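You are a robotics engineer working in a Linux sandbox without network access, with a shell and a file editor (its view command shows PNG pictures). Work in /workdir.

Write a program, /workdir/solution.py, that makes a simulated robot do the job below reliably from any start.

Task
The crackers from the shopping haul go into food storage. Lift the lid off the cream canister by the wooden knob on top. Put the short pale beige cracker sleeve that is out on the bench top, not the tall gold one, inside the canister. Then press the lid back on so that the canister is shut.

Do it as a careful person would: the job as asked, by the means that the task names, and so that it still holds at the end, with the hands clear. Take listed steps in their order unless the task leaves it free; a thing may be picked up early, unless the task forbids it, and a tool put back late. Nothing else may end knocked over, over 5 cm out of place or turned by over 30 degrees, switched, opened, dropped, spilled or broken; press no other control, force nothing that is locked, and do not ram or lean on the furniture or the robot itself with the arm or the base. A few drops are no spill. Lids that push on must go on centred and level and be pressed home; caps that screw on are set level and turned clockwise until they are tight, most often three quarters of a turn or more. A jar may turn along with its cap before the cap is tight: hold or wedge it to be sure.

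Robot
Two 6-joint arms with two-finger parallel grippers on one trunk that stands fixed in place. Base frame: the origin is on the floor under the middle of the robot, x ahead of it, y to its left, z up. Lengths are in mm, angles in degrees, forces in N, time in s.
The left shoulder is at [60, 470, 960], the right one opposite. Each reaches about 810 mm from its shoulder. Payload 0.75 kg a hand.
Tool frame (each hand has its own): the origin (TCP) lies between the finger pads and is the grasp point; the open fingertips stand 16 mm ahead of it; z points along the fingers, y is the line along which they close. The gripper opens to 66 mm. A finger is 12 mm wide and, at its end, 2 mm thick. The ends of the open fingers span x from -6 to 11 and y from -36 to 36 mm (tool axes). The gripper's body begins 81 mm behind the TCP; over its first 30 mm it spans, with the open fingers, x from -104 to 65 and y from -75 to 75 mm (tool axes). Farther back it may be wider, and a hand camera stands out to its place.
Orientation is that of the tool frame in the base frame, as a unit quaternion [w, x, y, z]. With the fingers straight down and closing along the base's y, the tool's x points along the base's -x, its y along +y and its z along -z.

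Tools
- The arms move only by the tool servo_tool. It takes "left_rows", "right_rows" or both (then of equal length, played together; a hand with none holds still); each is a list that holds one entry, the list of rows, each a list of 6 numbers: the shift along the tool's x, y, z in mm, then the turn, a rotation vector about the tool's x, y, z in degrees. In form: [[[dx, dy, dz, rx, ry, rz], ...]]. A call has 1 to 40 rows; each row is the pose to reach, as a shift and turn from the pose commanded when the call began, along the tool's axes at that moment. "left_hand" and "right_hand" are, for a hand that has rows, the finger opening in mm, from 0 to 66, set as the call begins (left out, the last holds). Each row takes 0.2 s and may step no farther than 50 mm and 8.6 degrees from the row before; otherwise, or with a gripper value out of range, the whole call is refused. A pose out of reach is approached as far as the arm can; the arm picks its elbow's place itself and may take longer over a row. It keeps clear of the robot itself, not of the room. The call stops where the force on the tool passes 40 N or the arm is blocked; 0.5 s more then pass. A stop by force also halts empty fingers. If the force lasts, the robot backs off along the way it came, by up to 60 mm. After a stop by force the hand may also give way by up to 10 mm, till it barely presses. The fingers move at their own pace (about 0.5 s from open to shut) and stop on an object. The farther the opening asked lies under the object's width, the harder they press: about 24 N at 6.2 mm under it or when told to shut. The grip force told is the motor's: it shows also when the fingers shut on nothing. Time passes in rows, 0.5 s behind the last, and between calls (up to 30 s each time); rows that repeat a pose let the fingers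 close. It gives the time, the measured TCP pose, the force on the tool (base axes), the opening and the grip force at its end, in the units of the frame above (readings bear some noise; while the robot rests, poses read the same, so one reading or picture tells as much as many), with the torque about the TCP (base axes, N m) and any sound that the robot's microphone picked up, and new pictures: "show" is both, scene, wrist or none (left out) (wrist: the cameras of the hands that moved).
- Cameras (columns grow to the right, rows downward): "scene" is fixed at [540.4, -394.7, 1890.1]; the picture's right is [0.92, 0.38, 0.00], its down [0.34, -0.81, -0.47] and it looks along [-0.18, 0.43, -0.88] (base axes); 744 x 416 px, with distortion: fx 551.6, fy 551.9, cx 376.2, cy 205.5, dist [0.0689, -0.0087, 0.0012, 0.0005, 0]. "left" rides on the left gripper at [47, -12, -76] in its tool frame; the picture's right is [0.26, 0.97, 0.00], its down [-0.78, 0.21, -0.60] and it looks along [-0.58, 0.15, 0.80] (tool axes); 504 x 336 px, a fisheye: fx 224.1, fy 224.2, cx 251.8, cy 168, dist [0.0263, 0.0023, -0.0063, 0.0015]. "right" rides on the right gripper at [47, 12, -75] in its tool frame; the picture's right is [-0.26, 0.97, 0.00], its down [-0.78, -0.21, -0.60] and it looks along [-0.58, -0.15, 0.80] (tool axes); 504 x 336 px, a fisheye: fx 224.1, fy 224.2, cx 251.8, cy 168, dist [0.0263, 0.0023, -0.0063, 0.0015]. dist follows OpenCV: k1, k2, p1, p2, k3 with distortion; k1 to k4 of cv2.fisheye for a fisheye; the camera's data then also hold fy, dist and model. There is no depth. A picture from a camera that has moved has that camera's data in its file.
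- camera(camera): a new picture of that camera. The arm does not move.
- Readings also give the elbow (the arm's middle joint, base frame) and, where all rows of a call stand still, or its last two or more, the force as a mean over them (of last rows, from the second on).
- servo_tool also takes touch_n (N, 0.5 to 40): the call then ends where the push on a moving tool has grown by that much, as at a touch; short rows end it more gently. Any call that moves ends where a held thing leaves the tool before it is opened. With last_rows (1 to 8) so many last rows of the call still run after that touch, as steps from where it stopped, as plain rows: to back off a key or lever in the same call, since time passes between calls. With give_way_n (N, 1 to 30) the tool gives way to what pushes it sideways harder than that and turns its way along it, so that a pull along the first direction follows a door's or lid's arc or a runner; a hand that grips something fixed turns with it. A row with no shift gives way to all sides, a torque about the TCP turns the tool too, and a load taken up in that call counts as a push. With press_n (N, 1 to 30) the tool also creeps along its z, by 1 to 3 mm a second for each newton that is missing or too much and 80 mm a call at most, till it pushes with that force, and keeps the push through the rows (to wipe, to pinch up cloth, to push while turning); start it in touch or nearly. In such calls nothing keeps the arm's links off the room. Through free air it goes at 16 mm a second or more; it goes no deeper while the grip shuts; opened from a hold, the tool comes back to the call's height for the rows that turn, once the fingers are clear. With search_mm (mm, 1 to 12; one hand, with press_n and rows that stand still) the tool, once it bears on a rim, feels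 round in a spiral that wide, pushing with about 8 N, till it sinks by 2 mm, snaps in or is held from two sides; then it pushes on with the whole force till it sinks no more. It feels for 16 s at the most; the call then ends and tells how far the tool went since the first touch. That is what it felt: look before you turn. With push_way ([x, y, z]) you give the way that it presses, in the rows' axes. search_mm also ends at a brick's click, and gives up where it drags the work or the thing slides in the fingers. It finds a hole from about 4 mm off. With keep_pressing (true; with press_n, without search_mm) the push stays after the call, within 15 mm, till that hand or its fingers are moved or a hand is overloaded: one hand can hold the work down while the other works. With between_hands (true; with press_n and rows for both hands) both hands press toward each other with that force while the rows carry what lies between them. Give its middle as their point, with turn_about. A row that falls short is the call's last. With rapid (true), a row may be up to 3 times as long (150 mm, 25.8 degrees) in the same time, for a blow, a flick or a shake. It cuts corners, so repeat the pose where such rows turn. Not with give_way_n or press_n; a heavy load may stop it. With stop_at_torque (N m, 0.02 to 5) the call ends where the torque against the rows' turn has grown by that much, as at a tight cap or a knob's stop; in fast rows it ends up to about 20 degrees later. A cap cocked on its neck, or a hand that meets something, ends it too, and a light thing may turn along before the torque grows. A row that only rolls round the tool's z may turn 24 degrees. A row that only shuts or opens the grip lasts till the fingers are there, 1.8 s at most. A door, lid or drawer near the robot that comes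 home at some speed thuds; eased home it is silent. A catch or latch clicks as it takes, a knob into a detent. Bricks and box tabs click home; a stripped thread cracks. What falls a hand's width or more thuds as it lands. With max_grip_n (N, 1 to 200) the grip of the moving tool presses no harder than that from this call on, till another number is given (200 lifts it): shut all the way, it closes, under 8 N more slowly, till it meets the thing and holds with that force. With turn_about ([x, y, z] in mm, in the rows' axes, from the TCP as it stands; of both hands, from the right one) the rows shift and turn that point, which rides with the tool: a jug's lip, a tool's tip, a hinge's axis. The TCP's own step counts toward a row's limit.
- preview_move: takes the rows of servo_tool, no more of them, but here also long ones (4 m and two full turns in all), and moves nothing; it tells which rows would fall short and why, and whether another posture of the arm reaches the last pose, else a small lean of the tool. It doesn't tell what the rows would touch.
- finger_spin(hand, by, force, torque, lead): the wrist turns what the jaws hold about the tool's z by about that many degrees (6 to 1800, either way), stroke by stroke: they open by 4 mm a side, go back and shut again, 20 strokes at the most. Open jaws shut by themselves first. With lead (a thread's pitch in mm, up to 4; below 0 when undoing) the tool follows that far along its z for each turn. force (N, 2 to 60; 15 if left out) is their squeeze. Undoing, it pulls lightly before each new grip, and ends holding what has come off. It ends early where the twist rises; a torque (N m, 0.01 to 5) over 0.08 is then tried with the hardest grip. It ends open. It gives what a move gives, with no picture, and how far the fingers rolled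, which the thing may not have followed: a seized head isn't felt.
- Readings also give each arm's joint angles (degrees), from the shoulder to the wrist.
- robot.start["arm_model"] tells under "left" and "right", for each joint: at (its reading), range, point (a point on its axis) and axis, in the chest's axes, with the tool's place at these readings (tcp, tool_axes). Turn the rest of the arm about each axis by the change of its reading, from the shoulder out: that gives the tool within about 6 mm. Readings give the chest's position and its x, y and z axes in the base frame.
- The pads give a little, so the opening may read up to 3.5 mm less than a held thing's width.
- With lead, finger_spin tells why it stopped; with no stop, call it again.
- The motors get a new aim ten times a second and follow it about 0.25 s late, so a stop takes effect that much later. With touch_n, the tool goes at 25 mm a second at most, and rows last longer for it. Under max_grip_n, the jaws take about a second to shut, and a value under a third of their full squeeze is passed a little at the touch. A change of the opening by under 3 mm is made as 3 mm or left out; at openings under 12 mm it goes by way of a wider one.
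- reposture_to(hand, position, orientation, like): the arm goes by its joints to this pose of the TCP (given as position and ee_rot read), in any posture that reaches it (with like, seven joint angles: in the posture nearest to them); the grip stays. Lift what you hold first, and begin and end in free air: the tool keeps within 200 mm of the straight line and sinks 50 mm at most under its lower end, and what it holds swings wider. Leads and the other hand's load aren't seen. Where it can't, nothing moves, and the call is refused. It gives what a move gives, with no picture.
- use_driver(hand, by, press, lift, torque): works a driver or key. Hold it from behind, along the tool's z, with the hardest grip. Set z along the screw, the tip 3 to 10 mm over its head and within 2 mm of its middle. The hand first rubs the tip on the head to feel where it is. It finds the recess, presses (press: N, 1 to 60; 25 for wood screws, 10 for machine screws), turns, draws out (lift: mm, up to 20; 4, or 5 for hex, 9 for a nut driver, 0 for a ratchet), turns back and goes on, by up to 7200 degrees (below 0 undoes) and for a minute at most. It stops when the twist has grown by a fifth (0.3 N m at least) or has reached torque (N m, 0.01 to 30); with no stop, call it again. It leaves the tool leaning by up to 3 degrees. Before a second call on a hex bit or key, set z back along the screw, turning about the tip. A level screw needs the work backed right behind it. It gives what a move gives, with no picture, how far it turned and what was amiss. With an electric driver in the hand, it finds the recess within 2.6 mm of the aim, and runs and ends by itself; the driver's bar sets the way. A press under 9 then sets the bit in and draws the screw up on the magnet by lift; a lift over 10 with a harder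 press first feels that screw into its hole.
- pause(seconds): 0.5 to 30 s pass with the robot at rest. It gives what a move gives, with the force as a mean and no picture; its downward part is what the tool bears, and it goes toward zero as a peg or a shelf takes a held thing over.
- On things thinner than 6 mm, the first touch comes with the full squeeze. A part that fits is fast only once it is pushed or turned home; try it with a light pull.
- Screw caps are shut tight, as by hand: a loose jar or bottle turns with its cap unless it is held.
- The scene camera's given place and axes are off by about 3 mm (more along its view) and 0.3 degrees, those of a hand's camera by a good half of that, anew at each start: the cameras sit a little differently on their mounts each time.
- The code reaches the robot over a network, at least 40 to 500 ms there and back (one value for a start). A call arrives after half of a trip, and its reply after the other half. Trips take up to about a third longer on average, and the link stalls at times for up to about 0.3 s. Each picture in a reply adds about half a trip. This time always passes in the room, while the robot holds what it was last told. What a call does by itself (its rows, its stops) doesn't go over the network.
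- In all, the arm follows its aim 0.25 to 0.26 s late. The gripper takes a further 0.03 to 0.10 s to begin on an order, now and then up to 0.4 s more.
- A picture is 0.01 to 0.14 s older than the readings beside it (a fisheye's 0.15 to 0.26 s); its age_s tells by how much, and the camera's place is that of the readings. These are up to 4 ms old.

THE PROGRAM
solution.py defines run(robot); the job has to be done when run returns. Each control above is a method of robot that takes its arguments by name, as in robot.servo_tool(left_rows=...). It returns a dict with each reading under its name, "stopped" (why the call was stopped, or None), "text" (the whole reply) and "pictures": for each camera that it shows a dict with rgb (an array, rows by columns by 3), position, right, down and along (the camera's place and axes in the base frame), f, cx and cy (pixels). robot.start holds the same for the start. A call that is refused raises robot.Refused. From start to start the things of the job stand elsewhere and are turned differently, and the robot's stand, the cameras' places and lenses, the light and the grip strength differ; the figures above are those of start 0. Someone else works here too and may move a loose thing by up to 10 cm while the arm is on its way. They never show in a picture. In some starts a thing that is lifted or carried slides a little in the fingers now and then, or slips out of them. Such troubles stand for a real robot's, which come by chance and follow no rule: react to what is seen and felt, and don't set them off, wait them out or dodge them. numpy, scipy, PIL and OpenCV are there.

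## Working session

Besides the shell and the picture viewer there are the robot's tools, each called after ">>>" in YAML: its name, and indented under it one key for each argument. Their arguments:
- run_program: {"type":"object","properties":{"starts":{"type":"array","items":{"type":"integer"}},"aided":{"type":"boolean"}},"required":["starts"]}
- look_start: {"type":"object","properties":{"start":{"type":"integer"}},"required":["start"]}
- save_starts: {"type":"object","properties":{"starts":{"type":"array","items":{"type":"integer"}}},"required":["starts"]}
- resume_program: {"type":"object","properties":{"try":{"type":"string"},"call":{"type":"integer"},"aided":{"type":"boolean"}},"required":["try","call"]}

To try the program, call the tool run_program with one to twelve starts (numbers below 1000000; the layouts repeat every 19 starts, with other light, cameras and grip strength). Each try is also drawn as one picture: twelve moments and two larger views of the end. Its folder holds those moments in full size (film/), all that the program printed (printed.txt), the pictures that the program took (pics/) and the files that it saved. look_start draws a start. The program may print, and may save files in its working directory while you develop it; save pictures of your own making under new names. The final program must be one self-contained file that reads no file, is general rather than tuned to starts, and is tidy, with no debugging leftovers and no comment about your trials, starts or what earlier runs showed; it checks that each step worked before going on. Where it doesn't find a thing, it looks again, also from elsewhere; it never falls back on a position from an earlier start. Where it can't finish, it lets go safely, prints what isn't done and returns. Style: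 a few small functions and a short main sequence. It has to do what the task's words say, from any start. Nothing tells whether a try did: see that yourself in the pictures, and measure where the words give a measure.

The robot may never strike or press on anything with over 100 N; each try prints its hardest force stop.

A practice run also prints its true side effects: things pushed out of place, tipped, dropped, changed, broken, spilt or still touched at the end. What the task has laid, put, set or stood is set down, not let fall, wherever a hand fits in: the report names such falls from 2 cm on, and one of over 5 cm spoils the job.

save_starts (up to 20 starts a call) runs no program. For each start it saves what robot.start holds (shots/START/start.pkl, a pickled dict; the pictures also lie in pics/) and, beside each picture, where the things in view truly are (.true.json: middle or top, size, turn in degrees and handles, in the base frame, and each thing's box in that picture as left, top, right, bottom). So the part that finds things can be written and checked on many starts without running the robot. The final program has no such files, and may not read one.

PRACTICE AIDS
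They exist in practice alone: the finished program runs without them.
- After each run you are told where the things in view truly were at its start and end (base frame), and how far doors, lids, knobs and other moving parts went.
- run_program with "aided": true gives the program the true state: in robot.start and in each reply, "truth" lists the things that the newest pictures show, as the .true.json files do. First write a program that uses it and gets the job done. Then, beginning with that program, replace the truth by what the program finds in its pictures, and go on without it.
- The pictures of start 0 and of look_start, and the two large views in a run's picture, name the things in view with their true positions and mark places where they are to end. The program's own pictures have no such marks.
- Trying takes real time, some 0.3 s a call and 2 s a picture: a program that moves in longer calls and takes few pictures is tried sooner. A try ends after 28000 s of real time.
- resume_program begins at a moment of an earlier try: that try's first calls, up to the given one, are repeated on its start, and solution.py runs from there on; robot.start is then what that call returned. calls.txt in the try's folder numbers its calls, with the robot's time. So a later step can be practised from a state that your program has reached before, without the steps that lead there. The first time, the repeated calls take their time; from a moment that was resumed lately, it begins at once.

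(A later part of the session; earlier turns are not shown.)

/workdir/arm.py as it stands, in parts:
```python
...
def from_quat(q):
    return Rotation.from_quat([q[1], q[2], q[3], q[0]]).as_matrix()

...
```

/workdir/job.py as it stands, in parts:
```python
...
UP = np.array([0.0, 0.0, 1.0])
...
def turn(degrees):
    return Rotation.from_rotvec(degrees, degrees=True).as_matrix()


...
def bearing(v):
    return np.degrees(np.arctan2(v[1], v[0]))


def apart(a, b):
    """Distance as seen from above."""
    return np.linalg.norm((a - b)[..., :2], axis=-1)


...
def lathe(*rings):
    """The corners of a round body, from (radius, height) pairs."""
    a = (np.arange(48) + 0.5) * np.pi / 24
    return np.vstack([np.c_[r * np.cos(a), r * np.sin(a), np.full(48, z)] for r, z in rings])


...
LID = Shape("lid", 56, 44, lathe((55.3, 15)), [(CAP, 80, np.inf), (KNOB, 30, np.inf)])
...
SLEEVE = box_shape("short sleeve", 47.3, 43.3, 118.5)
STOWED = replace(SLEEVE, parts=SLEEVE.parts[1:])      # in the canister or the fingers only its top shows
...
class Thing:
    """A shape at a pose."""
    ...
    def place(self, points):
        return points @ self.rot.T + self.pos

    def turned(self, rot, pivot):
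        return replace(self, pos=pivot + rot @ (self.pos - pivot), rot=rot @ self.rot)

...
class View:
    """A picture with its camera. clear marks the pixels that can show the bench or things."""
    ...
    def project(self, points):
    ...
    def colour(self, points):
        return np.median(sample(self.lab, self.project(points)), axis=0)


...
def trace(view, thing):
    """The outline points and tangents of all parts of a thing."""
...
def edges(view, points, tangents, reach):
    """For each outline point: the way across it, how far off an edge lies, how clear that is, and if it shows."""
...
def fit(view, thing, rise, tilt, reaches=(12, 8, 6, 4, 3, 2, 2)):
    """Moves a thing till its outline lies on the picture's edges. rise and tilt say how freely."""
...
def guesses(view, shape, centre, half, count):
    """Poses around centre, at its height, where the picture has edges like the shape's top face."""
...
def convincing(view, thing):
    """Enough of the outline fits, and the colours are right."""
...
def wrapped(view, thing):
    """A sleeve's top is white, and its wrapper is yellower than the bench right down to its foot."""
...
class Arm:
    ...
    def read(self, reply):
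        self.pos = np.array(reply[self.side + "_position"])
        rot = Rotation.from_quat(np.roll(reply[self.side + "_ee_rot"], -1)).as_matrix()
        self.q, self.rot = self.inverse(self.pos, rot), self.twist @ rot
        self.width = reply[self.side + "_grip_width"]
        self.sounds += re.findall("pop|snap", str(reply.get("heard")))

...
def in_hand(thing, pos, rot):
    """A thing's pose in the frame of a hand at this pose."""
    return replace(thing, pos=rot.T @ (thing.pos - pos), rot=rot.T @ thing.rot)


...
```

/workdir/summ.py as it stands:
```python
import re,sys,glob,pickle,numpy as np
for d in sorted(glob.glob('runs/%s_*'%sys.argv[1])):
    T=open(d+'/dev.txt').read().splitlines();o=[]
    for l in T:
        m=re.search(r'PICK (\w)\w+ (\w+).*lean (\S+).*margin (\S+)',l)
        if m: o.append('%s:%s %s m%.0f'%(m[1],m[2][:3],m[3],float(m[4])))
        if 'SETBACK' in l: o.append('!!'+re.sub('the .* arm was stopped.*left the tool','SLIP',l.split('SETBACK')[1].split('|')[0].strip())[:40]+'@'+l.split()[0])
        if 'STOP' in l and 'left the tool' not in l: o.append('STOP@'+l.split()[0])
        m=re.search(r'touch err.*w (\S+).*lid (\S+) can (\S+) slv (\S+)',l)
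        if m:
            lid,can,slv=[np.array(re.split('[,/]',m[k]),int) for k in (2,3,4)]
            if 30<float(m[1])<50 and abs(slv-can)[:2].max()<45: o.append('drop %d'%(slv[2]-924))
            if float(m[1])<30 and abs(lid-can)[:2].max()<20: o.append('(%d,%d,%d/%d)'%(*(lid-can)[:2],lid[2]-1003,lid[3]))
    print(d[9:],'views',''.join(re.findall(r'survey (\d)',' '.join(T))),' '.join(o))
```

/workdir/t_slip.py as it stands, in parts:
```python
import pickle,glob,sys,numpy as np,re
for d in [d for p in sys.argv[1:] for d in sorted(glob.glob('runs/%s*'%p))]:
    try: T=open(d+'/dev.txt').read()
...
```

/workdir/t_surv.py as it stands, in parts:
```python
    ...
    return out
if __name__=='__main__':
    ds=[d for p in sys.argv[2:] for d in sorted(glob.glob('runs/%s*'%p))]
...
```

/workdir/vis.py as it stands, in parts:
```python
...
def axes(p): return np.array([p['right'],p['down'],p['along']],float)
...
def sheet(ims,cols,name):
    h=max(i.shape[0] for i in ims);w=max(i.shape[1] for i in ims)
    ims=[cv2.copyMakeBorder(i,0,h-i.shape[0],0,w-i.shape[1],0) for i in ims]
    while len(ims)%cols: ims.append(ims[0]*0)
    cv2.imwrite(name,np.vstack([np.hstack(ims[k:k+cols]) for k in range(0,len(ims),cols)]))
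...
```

```bash
cd /workdir; python summ.py 028; grep -E "survey|PICK|SETB" runs/028_start86/dev.txt | cut -c1-215; echo; sed -n '/PICK right lid/,$p' runs/028_start95/dev.txt | awk '$1>118' | cut -c1-165 | sed 's/ slv.*//' | head -64
```

```text
start86 views 33333333 r:lid 32+0 m22 l:sho 30+0 m22 !!there is no way to bring the sleeve to t@73 r:sho 30+12 m22 drop 0 r:lid 32+0 m22 (1,-1,4/5) (0,0,0/1)
start88 views 3333733 r:lid 32+0 m22 l:sho 30+0 m22 r:sho 30+22 m22 drop 1 r:lid 32+0 m22 (-1,1,4/0) (0,0,0/0)
start95 views 33333333 r:lid 40+0 m22 l:sho 30+0 m22 r:sho 44+22 m22 drop 14 r:lid 40+0 m19 (4,8,19/11) (4,3,25/8) (5,6,15/2) (5,7,35/1) (5,7,15/1) (6,9,35/0) !!the lid did not snap home@178 (4,4,40/8) r:lid 40+0 m22 (0,1,8/6) (0,2,3/4) (-1,1,1/2)
  9 survey 3 views 4.3s lid [ 406 -145  981] 0.86; tall  [399 224 860] 0.96; short [388  54 860] 0.87; canis [ 406 -145  860] 0.00  | lid 401,-145,1003/0 can 401,-145,927/0 slv 381,55,920/0
  9 PICK right lid az 65 lean 32+0 swing 0 margin 22.0 goal [ 406.8 -329.5  860. ]  | lid 401,-145,1003/0 can 401,-145,927/0 slv 381,55,920/0
 38 survey 3 views 4.2s lid [ 408 -335  860] 0.85; tall  [400 224 860] 0.92; short [388  54 860] 0.87; canis [ 411 -144  860] 0.98  | lid 402,-331,882/0 can 401,-145,927/0 slv 381,55,920/0
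 43 survey 3 views 4.3s lid [ 408 -335  860] 0.86; tall  [399 224 860] 0.92; short [387  53 860] 0.85; canis [ 411 -144  860] 0.98  | lid 402,-331,882/0 can 401,-145,927/0 slv 381,55,920/0
 43 PICK left short sleeve az 0 lean 30+0 swing 0 margin 21.5 goal [326.8 -32.  860. ]  | lid 402,-331,882/0 can 401,-145,927/0 slv 381,55,920/0
 73 survey 3 views 4.5s lid [ 408 -335  860] 0.87; tall  [399 224 860] 0.92; short [443 396 860] 0.75; canis [ 411 -144  860] 0.98  | lid 402,-331,882/0 can 401,-145,927/0 slv 322,-31,920/0
 73 SETBACK there is no way to bring the sleeve to the canister  | lid 402,-331,882/0 can 401,-145,927/0 slv 322,-31,920/0
 78 survey 3 views 4.3s lid [ 408 -335  860] 0.83; tall  [399 224 860] 0.92; short [327 -29 860] 0.75; canis [ 411 -144  860] 0.98  | lid 402,-331,882/0 can 401,-145,927/0 slv 322,-31,920/0
 87 PICK right short sleeve az -1 lean 30+12 swing 0 margin 22.0 goal [ 405.6 -151.4  856.1]  | lid 402,-331,882/0 can 401,-145,927/0 slv 322,-31,920/0
119 survey 3 views 3.9s lid [ 408 -335  860] 0.87; tall  [399 224 860] 0.94; short [ 420 -148  860] 0.86; canis [ 408 -146  860] 0.95  | lid 402,-331,882/0 can 401,-145,927/0 slv 413,-145,924/0
124 survey 3 views 4.2s lid [ 408 -335  860] 0.89; tall  [399 224 860] 0.95; short [ 420 -148  860] 0.86; canis [ 408 -146  860] 0.96  | lid 402,-331,882/0 can 401,-145,927/0 slv 413,-145,924/0
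132 PICK right lid az -1 lean 32+0 swing 0 margin 22.0 goal [ 406.2 -152.1  977. ]  | lid 402,-331,882/0 can 401,-145,927/0 slv 413,-145,924/0
163 survey 3 views 4.3s lid [ 409 -145  981] 0.88; tall  [399 224 860] 0.95; short [450 174 860] 0.72; canis [ 409 -145  860] 0.00  | lid 403,-145,1003/0 can 403,-145,927/0 slv 415,-144,924/0

123 survey 3 views 4.3s lid [ 491 -225  860] 1.00; short [500 -28 860] 0.90; tall  [480 320 860] 0.93; canis [509 -36 860] 0.88  | lid 494,-223,882/0 can 500,-45,927
126    see canister [493.2 -23.4 870.3] r[ 4.4  1.9 -0.2] 0.96/1.00 tcp [ 474.2 -115.4 1127.5] q2 51  | lid 494,-223,882/0 can 500,-45,927/0
130    see canister [500.8 -44.9 866.8] r[-0.  -0.  -0.2] 1.00/0.86 tcp [ 500.8  -51.2 1069.4] q2 47  | lid 494,-223,882/0 can 500,-45,927/0
132    see canister [501.6 -45.3 867.4] r[-0.  -0.  -0.2] 1.00/0.78 tcp [ 498.9  -50.6 1054. ] q2 51  | lid 494,-223,882/0 can 500,-45,927/0
133 PICK right lid az 70 lean 40+0 swing 0 margin 18.6 goal [501.8 -44.6 988.4]  | lid 494,-223,882/0 can 500,-45,927/0
135    see lid [ 497.4 -199.1  868.6] r[0. 0. 0.] 0.78/1.00 tcp [ 460.5 -307.2 1127.2] q2 75  | lid 494,-223,882/0 can 500,-45,927/0
139    see lid [ 495.5 -218.3  863.4] r[ 3.8  1.4 -0. ] 1.00/0.86 tcp [ 495.  -204.3  958.4] q2 86  | lid 494,-223,882/0 can 500,-45,927/0
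143    see lid [ 500.9 -225.8  864.8] r[ 0.  -0.2 -0. ] 1.00/0.85 tcp [ 493.8 -231.5  951.6] q2 90  | lid 494,-223,882/0 can 500,-45,927/0
145    see lid [ 501.6 -226.9  864.3] r[-0.7 -0.1  0. ] 0.99/0.79 tcp [ 497.  -233.3  914.6] q2 91  | lid 494,-223,882/0 can 500,-45,927/0
146    touch err [-1.5  1.  -1. ] w 66.0 ['pop']  | lid 494,-223,882/0 can 500,-45,927/0
148    held lid [ 498.4 -225.6  864.5] r[-0.2  0.1 -0. ] 1.00/0.43 in hand [-23.7  -0.5  36.6] w 18.4  | lid 491,-222,882/0 can 500,-45,927/0
151    held lid [ 503.  -228.8 1028.8] r[-1.6 -0.7 -0.1] 1.00/0.43 in hand [-23.7  -0.5  36.6] w 18.5  | lid 500,-226,1043/15 can 500,-45,927/0
153    held lid [ 503.7  -45.3 1028.9] r[-0.6  0.2 -0.4] 1.00/0.43 in hand [-23.7  -0.5  36.6] w 18.5  | lid 503,-43,1043/16 can 500,-45,927/0
155    settle err [1.  0.1 4.7] w 18.5 ['pop']  | lid 501,-42,1026/17 can 500,-45,927/0
156    settle err [0.5 0.8 3.4] w 18.4 ['pop']  | lid 500,-41,1026/17 can 499,-45,928/0
157    settle err [1.5 0.6 2.8] w 18.4 ['pop']  | lid 501,-41,1025/16 can 499,-46,927/0
158    settle err [-0.5 -0.5  2.7] w 18.4 ['pop']  | lid 499,-43,1025/16 can 497,-48,927/0
159    settle err [ 0.  -0.1  1.7] w 18.4 ['pop']  | lid 500,-42,1024/17 can 497,-48,927/0
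160    touch err [ 2.1  3.5 16.5] w 18.3 []  | lid 501,-40,1022/11 can 497,-48,927/0
161    held lid [ 505.6  -40.4 1011.4] r[ 7.  -3.8 -0.5] 0.79/0.48 in hand [-21.9   0.5  34. ] w 18.3  | lid 501,-40,1022/11 can 497,-48,928/0
162    touch err [  2.9  -2.  -10.6] w 18.3 []  | lid 502,-47,1028/8 can 498,-50,927/0
163    held lid [ 505.5  -43.7 1012.3] r[ 7.2 -2.3 -0.9] 1.00/0.48 in hand [-22.   -0.6  40. ] w 18.3  | lid 502,-47,1028/8 can 498,-50,927/0
165    settle err [-0.4  0.5 -3.2] w 18.3 []  | lid 502,-43,1022/1 can 498,-50,927/0
166    settle err [ 0.8 -0.4  4.2] w 18.3 []  | lid 504,-43,1029/1 can 498,-50,927/0
167    settle err [ 0.7  0.5 -4.8] w 18.3 []  | lid 503,-43,1021/0 can 498,-50,927/0
168    settle err [-0.1  0.9 -2.8] w 18.3 []  | lid 503,-42,1022/0 can 498,-50,927/0
169    settle err [-1.  -0.8 -0.2] w 18.3 []  | lid 502,-44,1025/0 can 498,-50,927/0
170    touch err [ 0.3 -1.6  9.9] w 18.3 []  | lid 503,-44,1018/2 can 498,-50,927/0
171    held lid [ 504.5  -42.6 1001.5] r[ 0.9 -0.7 -1. ] 1.00/0.48 in hand [-21.8  -0.6  40. ] w 18.3  | lid 503,-44,1018/2 can 498,-50,927/0
172    touch err [-0.5  0.9 -3.6] w 18.3 []  | lid 503,-43,1038/1 can 498,-50,927/0
173    held lid [ 503.   -41.  1021.3] r[-0.1 -0.  -0.5] 1.00/0.48 in hand [-21.7  -0.6  39.7] w 18.3  | lid 503,-42,1038/1 can 498,-50,927/0
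175    settle err [ 0.5 -0.4  0.2] w 18.3 []  | lid 504,-43,1025/1 can 498,-50,927/0
176    touch err [ 0.3 -0.8  9.9] w 18.1 []  | lid 503,-43,1018/1 can 498,-50,928/0
177    held lid [ 504.7  -41.2 1001.1] r[ 0.5 -0.7 -1. ] 1.00/0.49 in hand [-22.   -0.7  39.8] w 18.1  | lid 503,-43,1018/1 can 498,-50,928/0
178    touch err [ 0.2  1.2 -3.3] w 18.1 []  | lid 504,-41,1038/0 can 498,-50,927/0
178 SETBACK the lid did not snap home  | lid 504,-41,1038/0 can 498,-50,927/0
179    touch err [ 0.  -0.7  0.6] w 18.1 []  | lid 502,-46,1043/8 can 498,-50,927/0
180    touch err [-1.3 -1.6 -2.1] w 18.1 []  | lid 497,-229,1040/7 can 498,-50,927/0
181    touch err [-0.9  2.9  2.2] w 18.1 []  | lid 489,-221,883/1 can 498,-50,927/0
182    touch err [0.5 2.9 1.8] w 18.1 []  | lid 491,-222,882/0 can 498,-50,927/0
193 survey 3 views 4.6s lid [ 489 -224  860] 1.00; short [500 -35 860] 0.90; tall  [480 320 860] 0.92; canis [508 -43 860] 0.89  | lid 492,-222,882/0 can 498,-50,927
196    see canister [493.  -29.2 871.3] r[ 4.4  1.8 -0.3] 0.96/1.00 tcp [ 477.8 -127.5 1125. ] q2 53  | lid 492,-222,882/0 can 498,-50,927/0
200    see canister [499.9 -50.2 867.1] r[-0. -0.  0.] 1.00/0.86 tcp [ 501.1  -57.6 1069.7] q2 49  | lid 492,-222,882/0 can 498,-50,927/0
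202    see canister [500.2 -50.5 867.1] r[-0. -0.  0.] 1.00/0.79 tcp [ 498.6  -57.5 1056. ] q2 52  | lid 492,-222,882/0 can 498,-50,927/0
203 PICK right lid az 70 lean 40+0 swing 0 margin 22.0 goal [500.4 -49.9 988.1]  | lid 492,-222,882/0 can 498,-50,927/0
205    see lid [ 494.9 -198.6  869.6] r[ 0.  0. -0.] 0.79/1.00 tcp [ 461.9 -306.6 1129.6] q2 74  | lid 492,-222,882/0 can 498,-50,927/0
209    see lid [ 493.2 -217.8  863.7] r[ 3.8  1.3 -0.1] 1.00/0.85 tcp [ 491.7 -205.4  958. ] q2 86  | lid 492,-222,882/0 can 498,-50,927/0
211    see lid [ 498.2 -224.9  864.6] r[ 0.1 -0.1 -0.1] 1.00/0.86 tcp [ 493.7 -229.5  954. ] q2 90  | lid 492,-222,882/0 can 498,-50,927/0
213    see lid [ 499. -226.  864.] r[-0.8 -0.1 -0.1] 1.00/0.78 tcp [ 495.2 -230.3  915.1] q2 92  | lid 492,-222,882/0 can 498,-50,927/0
214    touch err [-0.7 -0.1 -0.5] w 66.0 []  | lid 492,-222,882/0 can 498,-50,927/0
216    held lid [ 497.1 -225.8  864.2] r[-0.   0.2 -0.1] 1.00/0.42 in hand [-24.1  -0.6  36.4] w 18.4  | lid 490,-222,882/0 can 498,-50,927/0
219    held lid [ 497.9 -225.3 1029.6] r[-1.6 -0.6  0.3] 1.00/0.46 in hand [-23.   -0.6  35.7] w 18.3  | lid 494,-225,1045/1 can 498,-50,927/0
221    held lid [ 499.7  -50.4 1028.2] r[-0.5  0.1 -0.2] 1.00/0.46 in hand [-23.7  -0.8  36.3] w 18.3  | lid 498,-50,1044/1 can 498,-50,927/0
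223    settle err [ 0.6 -1.2 -1.9] w 18.3 []  | lid 499,-51,1021/1 can 498,-50,927/0
224    settle err [-0.1  1.2  0.7] w 18.3 []  | lid 498,-49,1024/1 can 498,-50,927/0
225    settle err [ 0.5 -0.8  1.1] w 18.3 []  | lid 499,-51,1024/1 can 498,-50,927/0
226    settle err [-0.5 -1.6 -2.7] w 18.3 []  | lid 497,-51,1021/1 can 498,-50,927/0
227    settle err [-1.6  1.  -3.3] w 18.3 []  | lid 496,-49,1020/0 can 498,-50,927/0
228    touch err [2.  1.9 3.6] w 18.1 []  | lid 500,-50,1011/6 can 500,-51,927/0
229    held lid [503.  -53.5 992.5] r[-6.1 -0.5  0. ] 1.00/0.45 in hand [-29.5   1.1  34.4] w 18.1  | lid 499,-51,1008/6 can 500,-52,927/0
230    touch err [2.8 1.7 6.4] w 18.1 []  | lid 500,-49,1006/4 can 500,-51,928/1
231    touch err [2.5 1.5 9.5] w 18.0 ['snap']  | lid 499,-49,1004/2 can 500,-50,929/1
242 survey 3 views 4.4s lid [499 -51 981] 0.98; short [500 -35 860] 0.90; tall  [480 320 860] 0.93; canis [499 -51 860] 0.00  | lid 501,-50,1003/0 can 501,-50,927/0 
242 end  | lid 501,-50,1003/0 can 501,-50,927/0
```

```bash
cd /workdir; python - <<'E'
import cv2,numpy as np
from vis import sheet
import glob
P=sorted(glob.glob('runs/027_start86/pics/*.png'));i=[k for k,f in enumerate(P) if '100_scene' in f][0]
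a=cv2.imread(P[i]);b=cv2.imread(P[i+1]);c=cv2.imread(P[i+2])
f=lambda x:cv2.resize(x,(624,416))
cv2.imwrite('view/a.png',np.vstack([np.hstack([a,np.zeros((416,504,3),np.uint8)]),np.hstack([f(b),f(c)])]))
E
```

```text
(no output)
```

View /workdir/view/a.png

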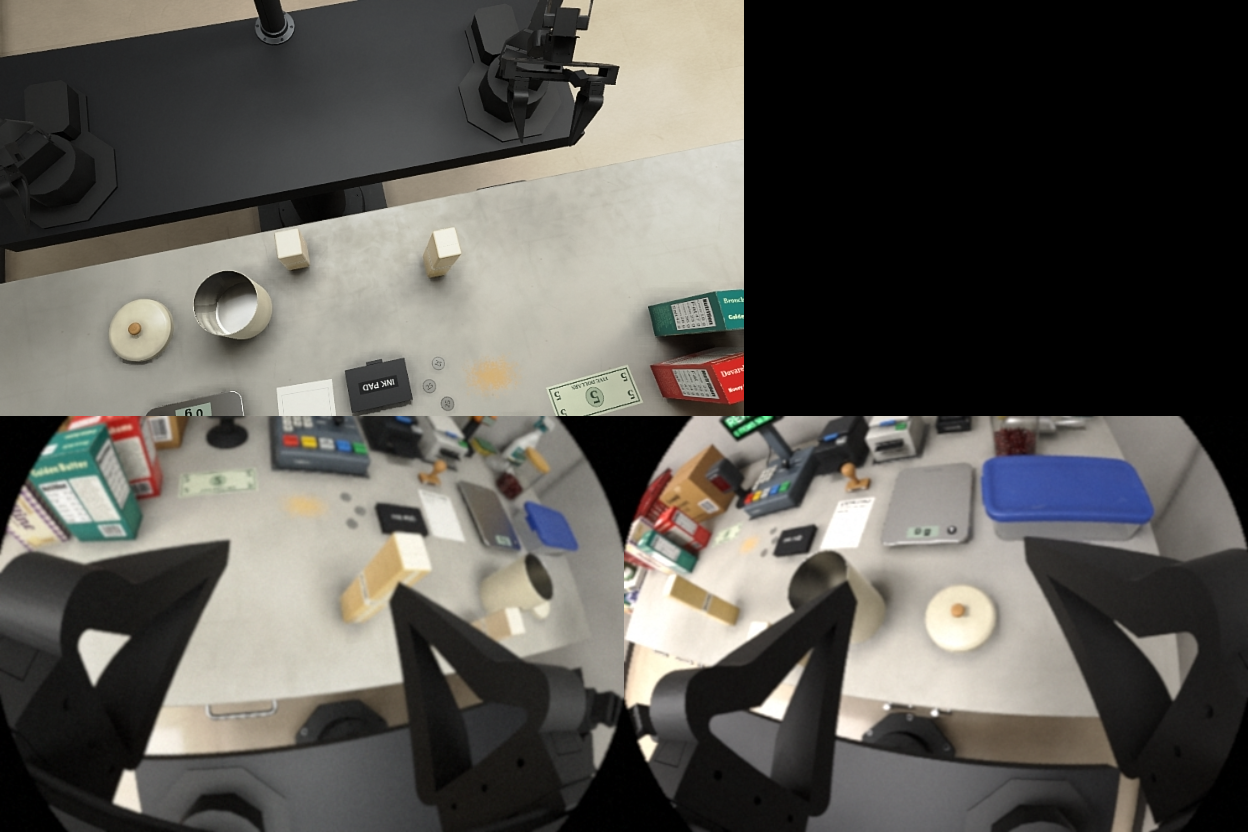

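```bash
cd /workdir; cat > t_x.py <<'E'
import sys,glob,json,cv2,numpy as np,job as J
from job import *
np.set_printoptions(precision=1,suppress=True,linewidth=200)
def load(f):
    im=cv2.imread(f);j=json.load(open(f[:-4]+'.json'));j['rgb']=np.ascontiguousarray(im[:,:,::-1]);return j
for n in ('087','100','105','110','115'):
    v=View(load(f'runs/027_start86/pics/{n}_scene.png'))
    G=guesses(v,SLEEVE,np.array([480,0,860.]),500,30)
    for k,g in enumerate(G):
        if apart(g.pos,np.array([325,-30,0]))<25:
            t=fit(v,g,3,0.3,(4,3,2,2))
            def yellow(points):
                light,_,b=v.colour(points);return 100*b/(light+16)
            eye=(v.eye-t.pos)@t.rot;way=np.eye(3)[np.abs(eye[:2]).argmax()]*np.sign(eye);face=lathe((5,0))[::6]*(1-np.abs(way))+way*t.shape.top.max(0)
            print(n,k,g.pos,t.pos,'%.2f'%t.score,convincing(v,t),wrapped(v,t),np.array([yellow(t.place(t.shape.top*[.6,.6,1])),yellow(t.place(lathe((70,0)))),yellow(t.place(face+UP*30)),yellow(t.place(face+way*10))]),'%.2f'%((eye@way-face[0]@way)/eye[2]))
E
python t_x.py; cat pics.py | head -20; python pics.py runs/028_start95 3 148 151 153 161 163 219
```

```text
087 0 [328. -35. 860.] [330.4 -34.3 859.2] 0.69 False True [ 6.   6.5 28.3 12.9] 0.20
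087 1 [328. -35. 860.] [324.  -37.2 860.7] 0.68 False False [ 6.4  7.  24.2 25.3] 0.20
100 0 [328. -35. 860.] [330.3 -34.4 859.2] 0.68 False True [ 6.   6.6 28.3 12.9] 0.20
100 1 [328. -35. 860.] [324.  -37.4 860.8] 0.68 False False [ 6.4  6.8 24.4 25.8] 0.21
105 0 [328. -35. 860.] [330.4 -34.4 859.3] 0.70 False True [ 6.1  6.6 28.3 12.8] 0.20
105 1 [328. -35. 860.] [324.  -37.3 860.8] 0.68 False False [ 6.4  6.9 24.2 25.2] 0.20
110 0 [328. -35. 860.] [330.4 -34.6 859.4] 0.72 True True [ 6.1  6.7 28.3 12.8] 0.20
110 1 [328. -35. 860.] [324.  -37.5 860.6] 0.64 False False [ 6.6  6.7 24.2 24.8] 0.21
115 0 [328. -35. 860.] [330.4 -34.5 859.3] 0.70 False True [ 6.2  6.6 28.4 12.6] 0.20
115 1 [328. -35. 860.] [324.  -37.5 860.8] 0.68 False False [ 6.4  6.7 24.5 25. ] 0.21
import sys,pickle,cv2
from vis import sheet
L=pickle.load(open(sys.argv[1]+'/log.pkl','rb'));ims=[]
idx=[int(x) for x in sys.argv[3:]] or range(len(L))
for i in idx:
    for c,p in (L[i].get('pictures') or {}).items():
        im=p['rgb'][:,:,::-1].copy()
        if c=='scene': im=cv2.resize(im,(504,282))
        cv2.putText(im,f'{i} {c}',(5,20),0,.6,(0,0,255),2);ims.append(im)
sheet(ims,int(sys.argv[2]),'view/a.png')
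```

View /workdir/view/a.png

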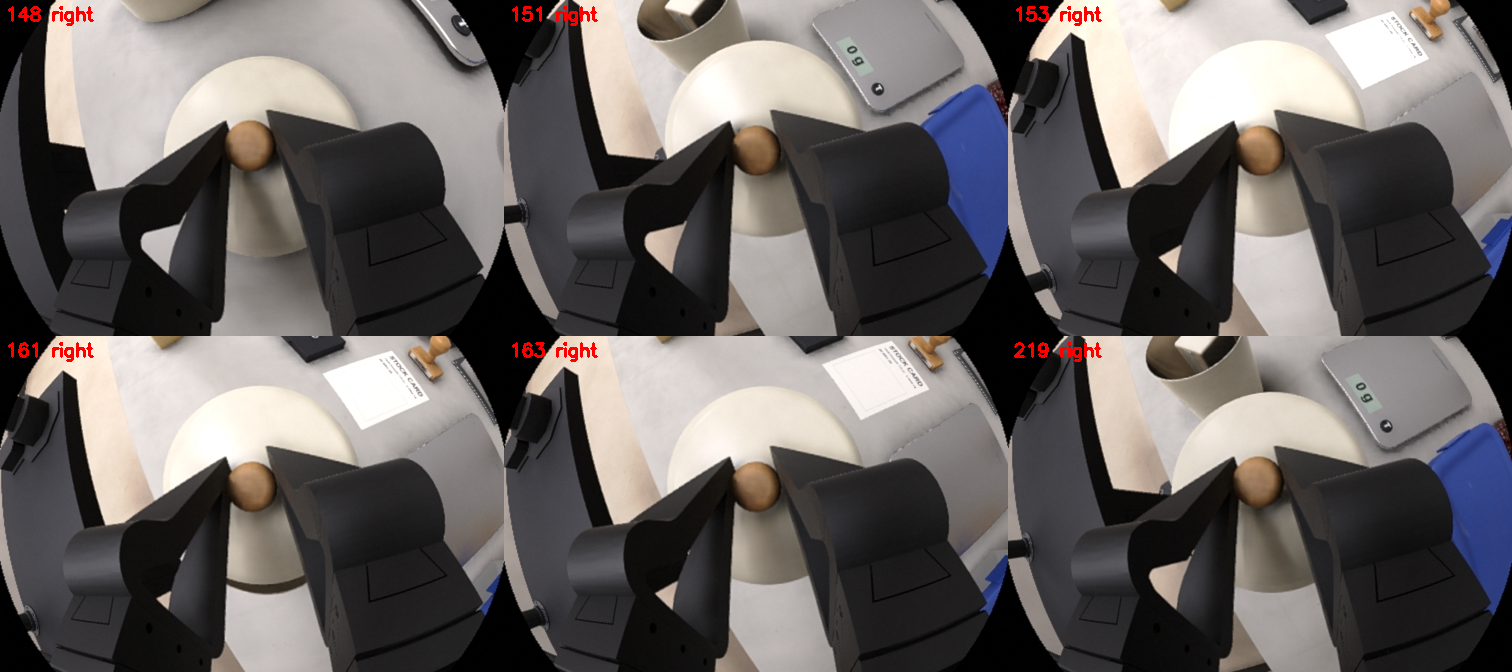

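```bash
cd /workdir; cat >> t_x.py <<'E'
from vis import sheet
ims=[]
for p0,yaw in (((328,-35),0),((328,-35),90),((328,-31),0),((328,-31),90)):
    t=fit(v,Thing(SLEEVE,np.array([*p0,860.]),turn(UP*yaw)),3,0.3,(4,3,2,2))
    P,T=trace(v,t);n,miss,st,seen=edges(v,P,T,2);uv=v.project(P);c=v.project(np.array([328,-35,920.])).astype(int);h=30
    im=cv2.resize(v.pic['rgb'][c[1]-h:c[1]+h,c[0]-h:c[0]+h,::-1],None,fx=6,fy=6,interpolation=cv2.INTER_CUBIC)
    for u,m,s in zip(((uv-c+h+.5)*6).astype(int),miss,st): cv2.circle(im,tuple(u.tolist()),1,(0,160,0) if abs(m)<1 and s>.5 else (0,0,255),-1)
    print(t.pos,bearing(t.rot[:,0]),t.score);ims.append(im)
sheet(ims,4,'view/a.png')
E
python t_x.py | tail -4
```

```text
[330.4 -34.5 859.3] 0.19653552211284075 0.7
[324.  -37.5 860.8] 90.4764828085244 0.6807208721454326
[330.3 -34.3 859.3] 0.2670269710399416 0.6846153846153846
[332.6 -32.3 859.7] 92.05594905180659 0.49905254657451925
```

View /workdir/view/a.png

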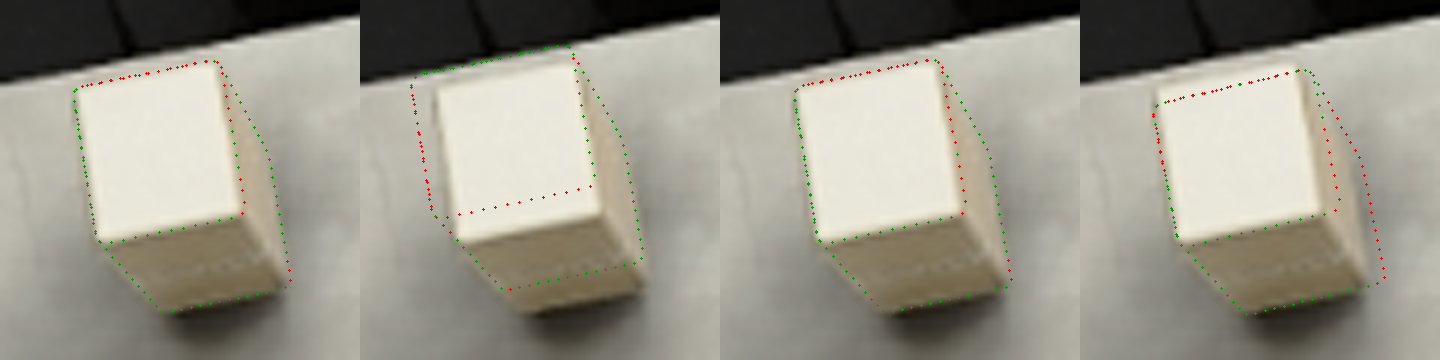

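```bash
cd /workdir; cat > t_hold3.py <<'E'
import sys,glob,pickle,re,numpy as np
from multiprocessing import Pool
import job as J
from job import *
np.set_printoptions(precision=1,suppress=True,linewidth=200)
def nums(s): return np.array(s.split(),float)
def one(d):
    T=open(d+'/dev.txt').read().splitlines();L=pickle.load(open(d+'/log.pkl','rb'));ev=pickle.load(open(d+'/ev.pkl','rb'));out=[];held=None;first=None
    for l in T:
        if 'PICK' in l: held=None
        m=re.match(r'\s*(\d+)\s+held (lid|short sleeve) \[(.*?)\] r\[(.*?)\]',l)
        if not m: continue
        i=int(m[1]);_,_,tw,pos,clear=[e for e in ev if e[0]==i and e[1]=='view'][0];side,p=list(L[i]['pictures'].items())[0]
        r=[x for x in L[:i+1] if side+'_ee_rot' in x][-1];rot=tw@Rotation.from_quat(np.roll(r[side+'_ee_rot'],-1)).as_matrix()
        v=View(p);v.eye,v.axes=pos+tw@(v.eye-pos),v.axes@tw.T;v.clear=clear.astype(np.float32)
        sh=LID if m[2]=='lid' else STOWED;now=Thing(sh,nums(m[3]),turn(nums(m[4])))
        e=now if held is None else replace(held,pos=pos+rot@held.pos,rot=rot@held.rot)
        tilt=4
        if sh is STOWED: v.clear[:]=1;tilt=.3
        old=max((fit(v,replace(e,pos=e.pos-UP*s),8,tilt) for s in (0,10)),key=Thing.merit)
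        pivot=e.place(UP*(sh.height-5))
        new=max([old]+[fit(v,e.turned(turn(rot[:,1]*a),pivot),8,tilt) for a in (12,-12,24,-24)],key=Thing.merit)
        tr=np.array(re.split('[,/]',re.search(r'\|.* '+('lid' if sh is LID else 'slv')+r' (\S+)',l)[1]),float)
        tl=lambda t:np.degrees(np.arccos(min(1,t.rot[2,2])))
        out.append((d[5:],i,m[2][:3],old.score,new.score,old.seen,new.seen,tl(old),tl(new),tr[3],np.linalg.norm(old.pos-new.pos)))
        held=in_hand(now,pos,rot)
    return out
if __name__=='__main__':
    ds=[d for p in sys.argv[1:] for d in sorted(glob.glob('runs/%s*'%p))]
    with Pool(2) as P: R=sum(P.map(one,ds),[])
    pickle.dump(R,open('hold3.pkl','wb'))
    for k in ('lid','sho'):
        a=np.array([r[3:] for r in R if r[2]==k]);print(k,len(a),'score',np.percentile(a[:,1]*100,[0,1,5,50]),'tilt err old',np.percentile(abs(a[:,4]-a[:,6]),[50,90,99,100]),'new',np.percentile(abs(a[:,5]-a[:,6]),[50,90,99,100]))
    for r in R:
        if r[3]<0.75 or r[10]>1.5: print(*r[:3],'score %.2f %.2f seen %.2f %.2f tilt %.0f %.0f true %.0f moved %.1f'%r[3:])
E
time python t_hold3.py 024 025 026 028 | head -50
```

```text
lid 182 score [ 57.3  58.4  94.8 100. ] tilt err old [ 0.4  2.1 10.3 11.1] new [ 0.4  1.9 14.2 19.9]
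sho 160 score [ 88.8  89.1  93.  100. ] tilt err old [0.3 1.3 2.8 3. ] new [ 0.3  1.6 17.  25.4]
024_start66 109 sho score 0.88 0.89 seen 1.00 1.00 tilt 0 12 true 1 moved 22.9
024_start69 145 lid score 0.65 0.65 seen 0.67 0.67 tilt 4 4 true 0 moved 0.0
024_start69 148 lid score 0.57 0.62 seen 0.80 0.78 tilt 3 10 true 0 moved 11.5
024_start69 150 lid score 0.58 0.57 seen 0.81 0.85 tilt 2 20 true 0 moved 16.4
024_start69 162 lid score 0.51 0.58 seen 0.83 0.76 tilt 10 14 true 0 moved 25.6
024_start69 173 lid score 0.49 0.58 seen 0.79 0.85 tilt 7 16 true 0 moved 18.1
025_start72 101 sho score 0.94 0.95 seen 1.00 1.00 tilt 23 47 true 22 moved 47.1
025_start75 93 sho score 0.93 0.93 seen 0.84 0.86 tilt 0 12 true 1 moved 23.5
025_start75 102 sho score 0.94 0.97 seen 1.00 1.00 tilt 0 12 true 1 moved 23.5
025_start76 109 sho score 0.90 0.93 seen 1.00 1.00 tilt 0 24 true 1 moved 46.5
026_start58 108 sho score 0.94 0.96 seen 1.00 1.00 tilt 22 34 true 21 moved 25.6
028_start95 106 sho score 0.89 0.89 seen 1.00 1.00 tilt 1 12 true 2 moved 23.3
028_start95 151 lid score 0.46 0.98 seen 0.45 0.50 tilt 4 15 true 15 moved 8.9
028_start95 153 lid score 0.51 1.00 seen 0.40 0.50 tilt 5 16 true 16 moved 7.6
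028_start95 161 lid score 0.78 1.00 seen 0.47 0.49 tilt 8 11 true 11 moved 6.0
real	0m10.739s
user	0m17.666s
sys	0m1.574s
```

```bash
cd /workdir; cat > t_y.py <<'E'
import pickle,cv2,numpy as np,sys
from vis import sheet
d=sys.argv[1];L=pickle.load(open(d+'/log.pkl','rb'));ev=pickle.load(open(d+'/ev.pkl','rb'));ims=[]
for i in map(int,sys.argv[2:]):
    clear=[e for e in ev if e[0]==i and e[1]=='view'][0][4];im=list(L[i]['pictures'].values())[0]['rgb'][:,:,::-1].copy()
    c,_=cv2.findContours(clear.astype(np.uint8),cv2.RETR_LIST,cv2.CHAIN_APPROX_NONE);cv2.drawContours(im,c,-1,(0,0,255),1);cv2.putText(im,str(i),(5,20),0,.6,(0,255,0),2);ims.append(im)
sheet(ims,3,'view/a.png')
E
grep -nE "held lid|SETB|PICK right lid" runs/024_start69/dev.txt | cut -c1-150; python t_y.py runs/024_start69 145 148 150
```

```text
2: 11 PICK right lid az 70 lean 32+0 swing 0 margin 22.0 goal [ 399.3 -281.3  860. ]  | lid 401,-95,1003/0 can 401,-95,927/0 slv 381,105,920/0
7: 24    held lid [ 404.9 -100.   975.9] r[ 0.   0.1 -0. ] 1.00/0.52 in hand [-20.5   0.6  42.7] w 20.1  | lid 401,-94,1003/0 can 401,-94,927/0 slv 38
8: 28    held lid [ 399.  -284.1  869.8] r[-0.3  1.   0.6] 1.00/0.52 in hand [-20.6   0.1  42.9] w 20.1  | lid 395,-285,894/3 can 401,-95,927/0 slv 38
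39:130 PICK right lid az 5 lean 32+0 swing 0 margin 22.0 goal [ 404.  -100.   971.8]  | lid 404,-284,882/0 can 400,-91,927/0 slv 410,-94,924/0
46:145    held lid [ 417.1 -295.1  851.2] r[-0. -0. -0.] 1.00/0.83 in hand [-18.2   3.3  43.9] w 57.8  | lid 412,-269,882/0 can 400,-91,927/0 slv 410,
47:148    held lid [ 420.1 -298.4 1016.2] r[-0.1 -0.5 -1.2] 1.00/0.83 in hand [-18.2   3.3  43.9] w 57.8  | lid 411,-270,882/0 can 400,-91,927/0 slv 4
48:150    held lid [ 403.1  -98.8 1004. ] r[-0.9  1.4 -1.7] 1.00/0.83 in hand [-18.2   3.3  43.9] w 57.8  | lid 411,-270,882/0 can 400,-91,927/0 slv 4
53:156    held lid [404.  -99.9 962. ] r[-2.7 -3.6 -2.1] 0.86/0.81 in hand [-23.3   2.7  53.6] w 57.8  | lid 411,-270,882/0 can 400,-91,927/0 slv 410,
59:162    held lid [405.9 -99.9 998.4] r[-2.3 -3.8 -1.7] 0.86/0.81 in hand [-23.3   2.7  53.6] w 57.8  | lid 411,-270,882/0 can 400,-91,927/0 slv 410,
63:167    held lid [403.2 -98.2 961.5] r[ 3.   4.7 -1.8] 0.85/0.80 in hand [-31.   -1.   60.6] w 57.8  | lid 411,-270,882/0 can 400,-91,927/0 slv 410,
69:173    held lid [402.9 -97.9 998.8] r[ 3.1  4.5 -1.8] 0.85/0.80 in hand [-31.   -1.   60.6] w 57.8  | lid 411,-270,882/0 can 400,-91,927/0 slv 410,
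74:179    held lid [403.8 -99.7 959.9] r[-3.4 -3.8 -2.1] 0.84/0.80 in hand [-39.   -3.4  72.3] w 57.8  | lid 411,-270,882/0 can 400,-91,927/0 slv 410,
80:184 SETBACK the lid did not snap home  | lid 411,-270,882/0 can 400,-91,927/0 slv 410,-94,924/0
89:208 PICK right lid az 8 lean 32+0 swing 0 margin 22.0 goal [404.  -99.8 972. ]  | lid 412,-267,882/0 can 400,-91,927/0 slv 410,-94,924/0
95:222    held lid [ 421.5 -274.   850.9] r[ 0.4  0.3 -0. ] 1.00/0.46 in hand [-20.   -1.5  43.1] w 20.1  | lid 417,-263,882/0 can 400,-91,927/0 slv 4
96:225    held lid [ 422.  -276.8 1012.7] r[ 1.1 -0.7 -0.4] 1.00/0.50 in hand [-19.7  -1.8  43.4] w 20.1  | lid 421,-271,1046/1 can 400,-91,927/0 slv 
97:227    held lid [ 403.9 -101.4 1004.3] r[-0.2  0.3 -1. ] 0.98/0.50 in hand [-19.4  -2.1  43.4] w 20.1  | lid 401,-92,1036/1 can 400,-91,927/0 slv 4
101:232    held lid [ 404.  -100.1  972.5] r[-0.4 -0.  -0.8] 0.93/0.50 in hand [-19.6  -1.9  43.7] w 20.1  | lid 400,-90,1004/1 can 400,-90,927/0 slv 
```

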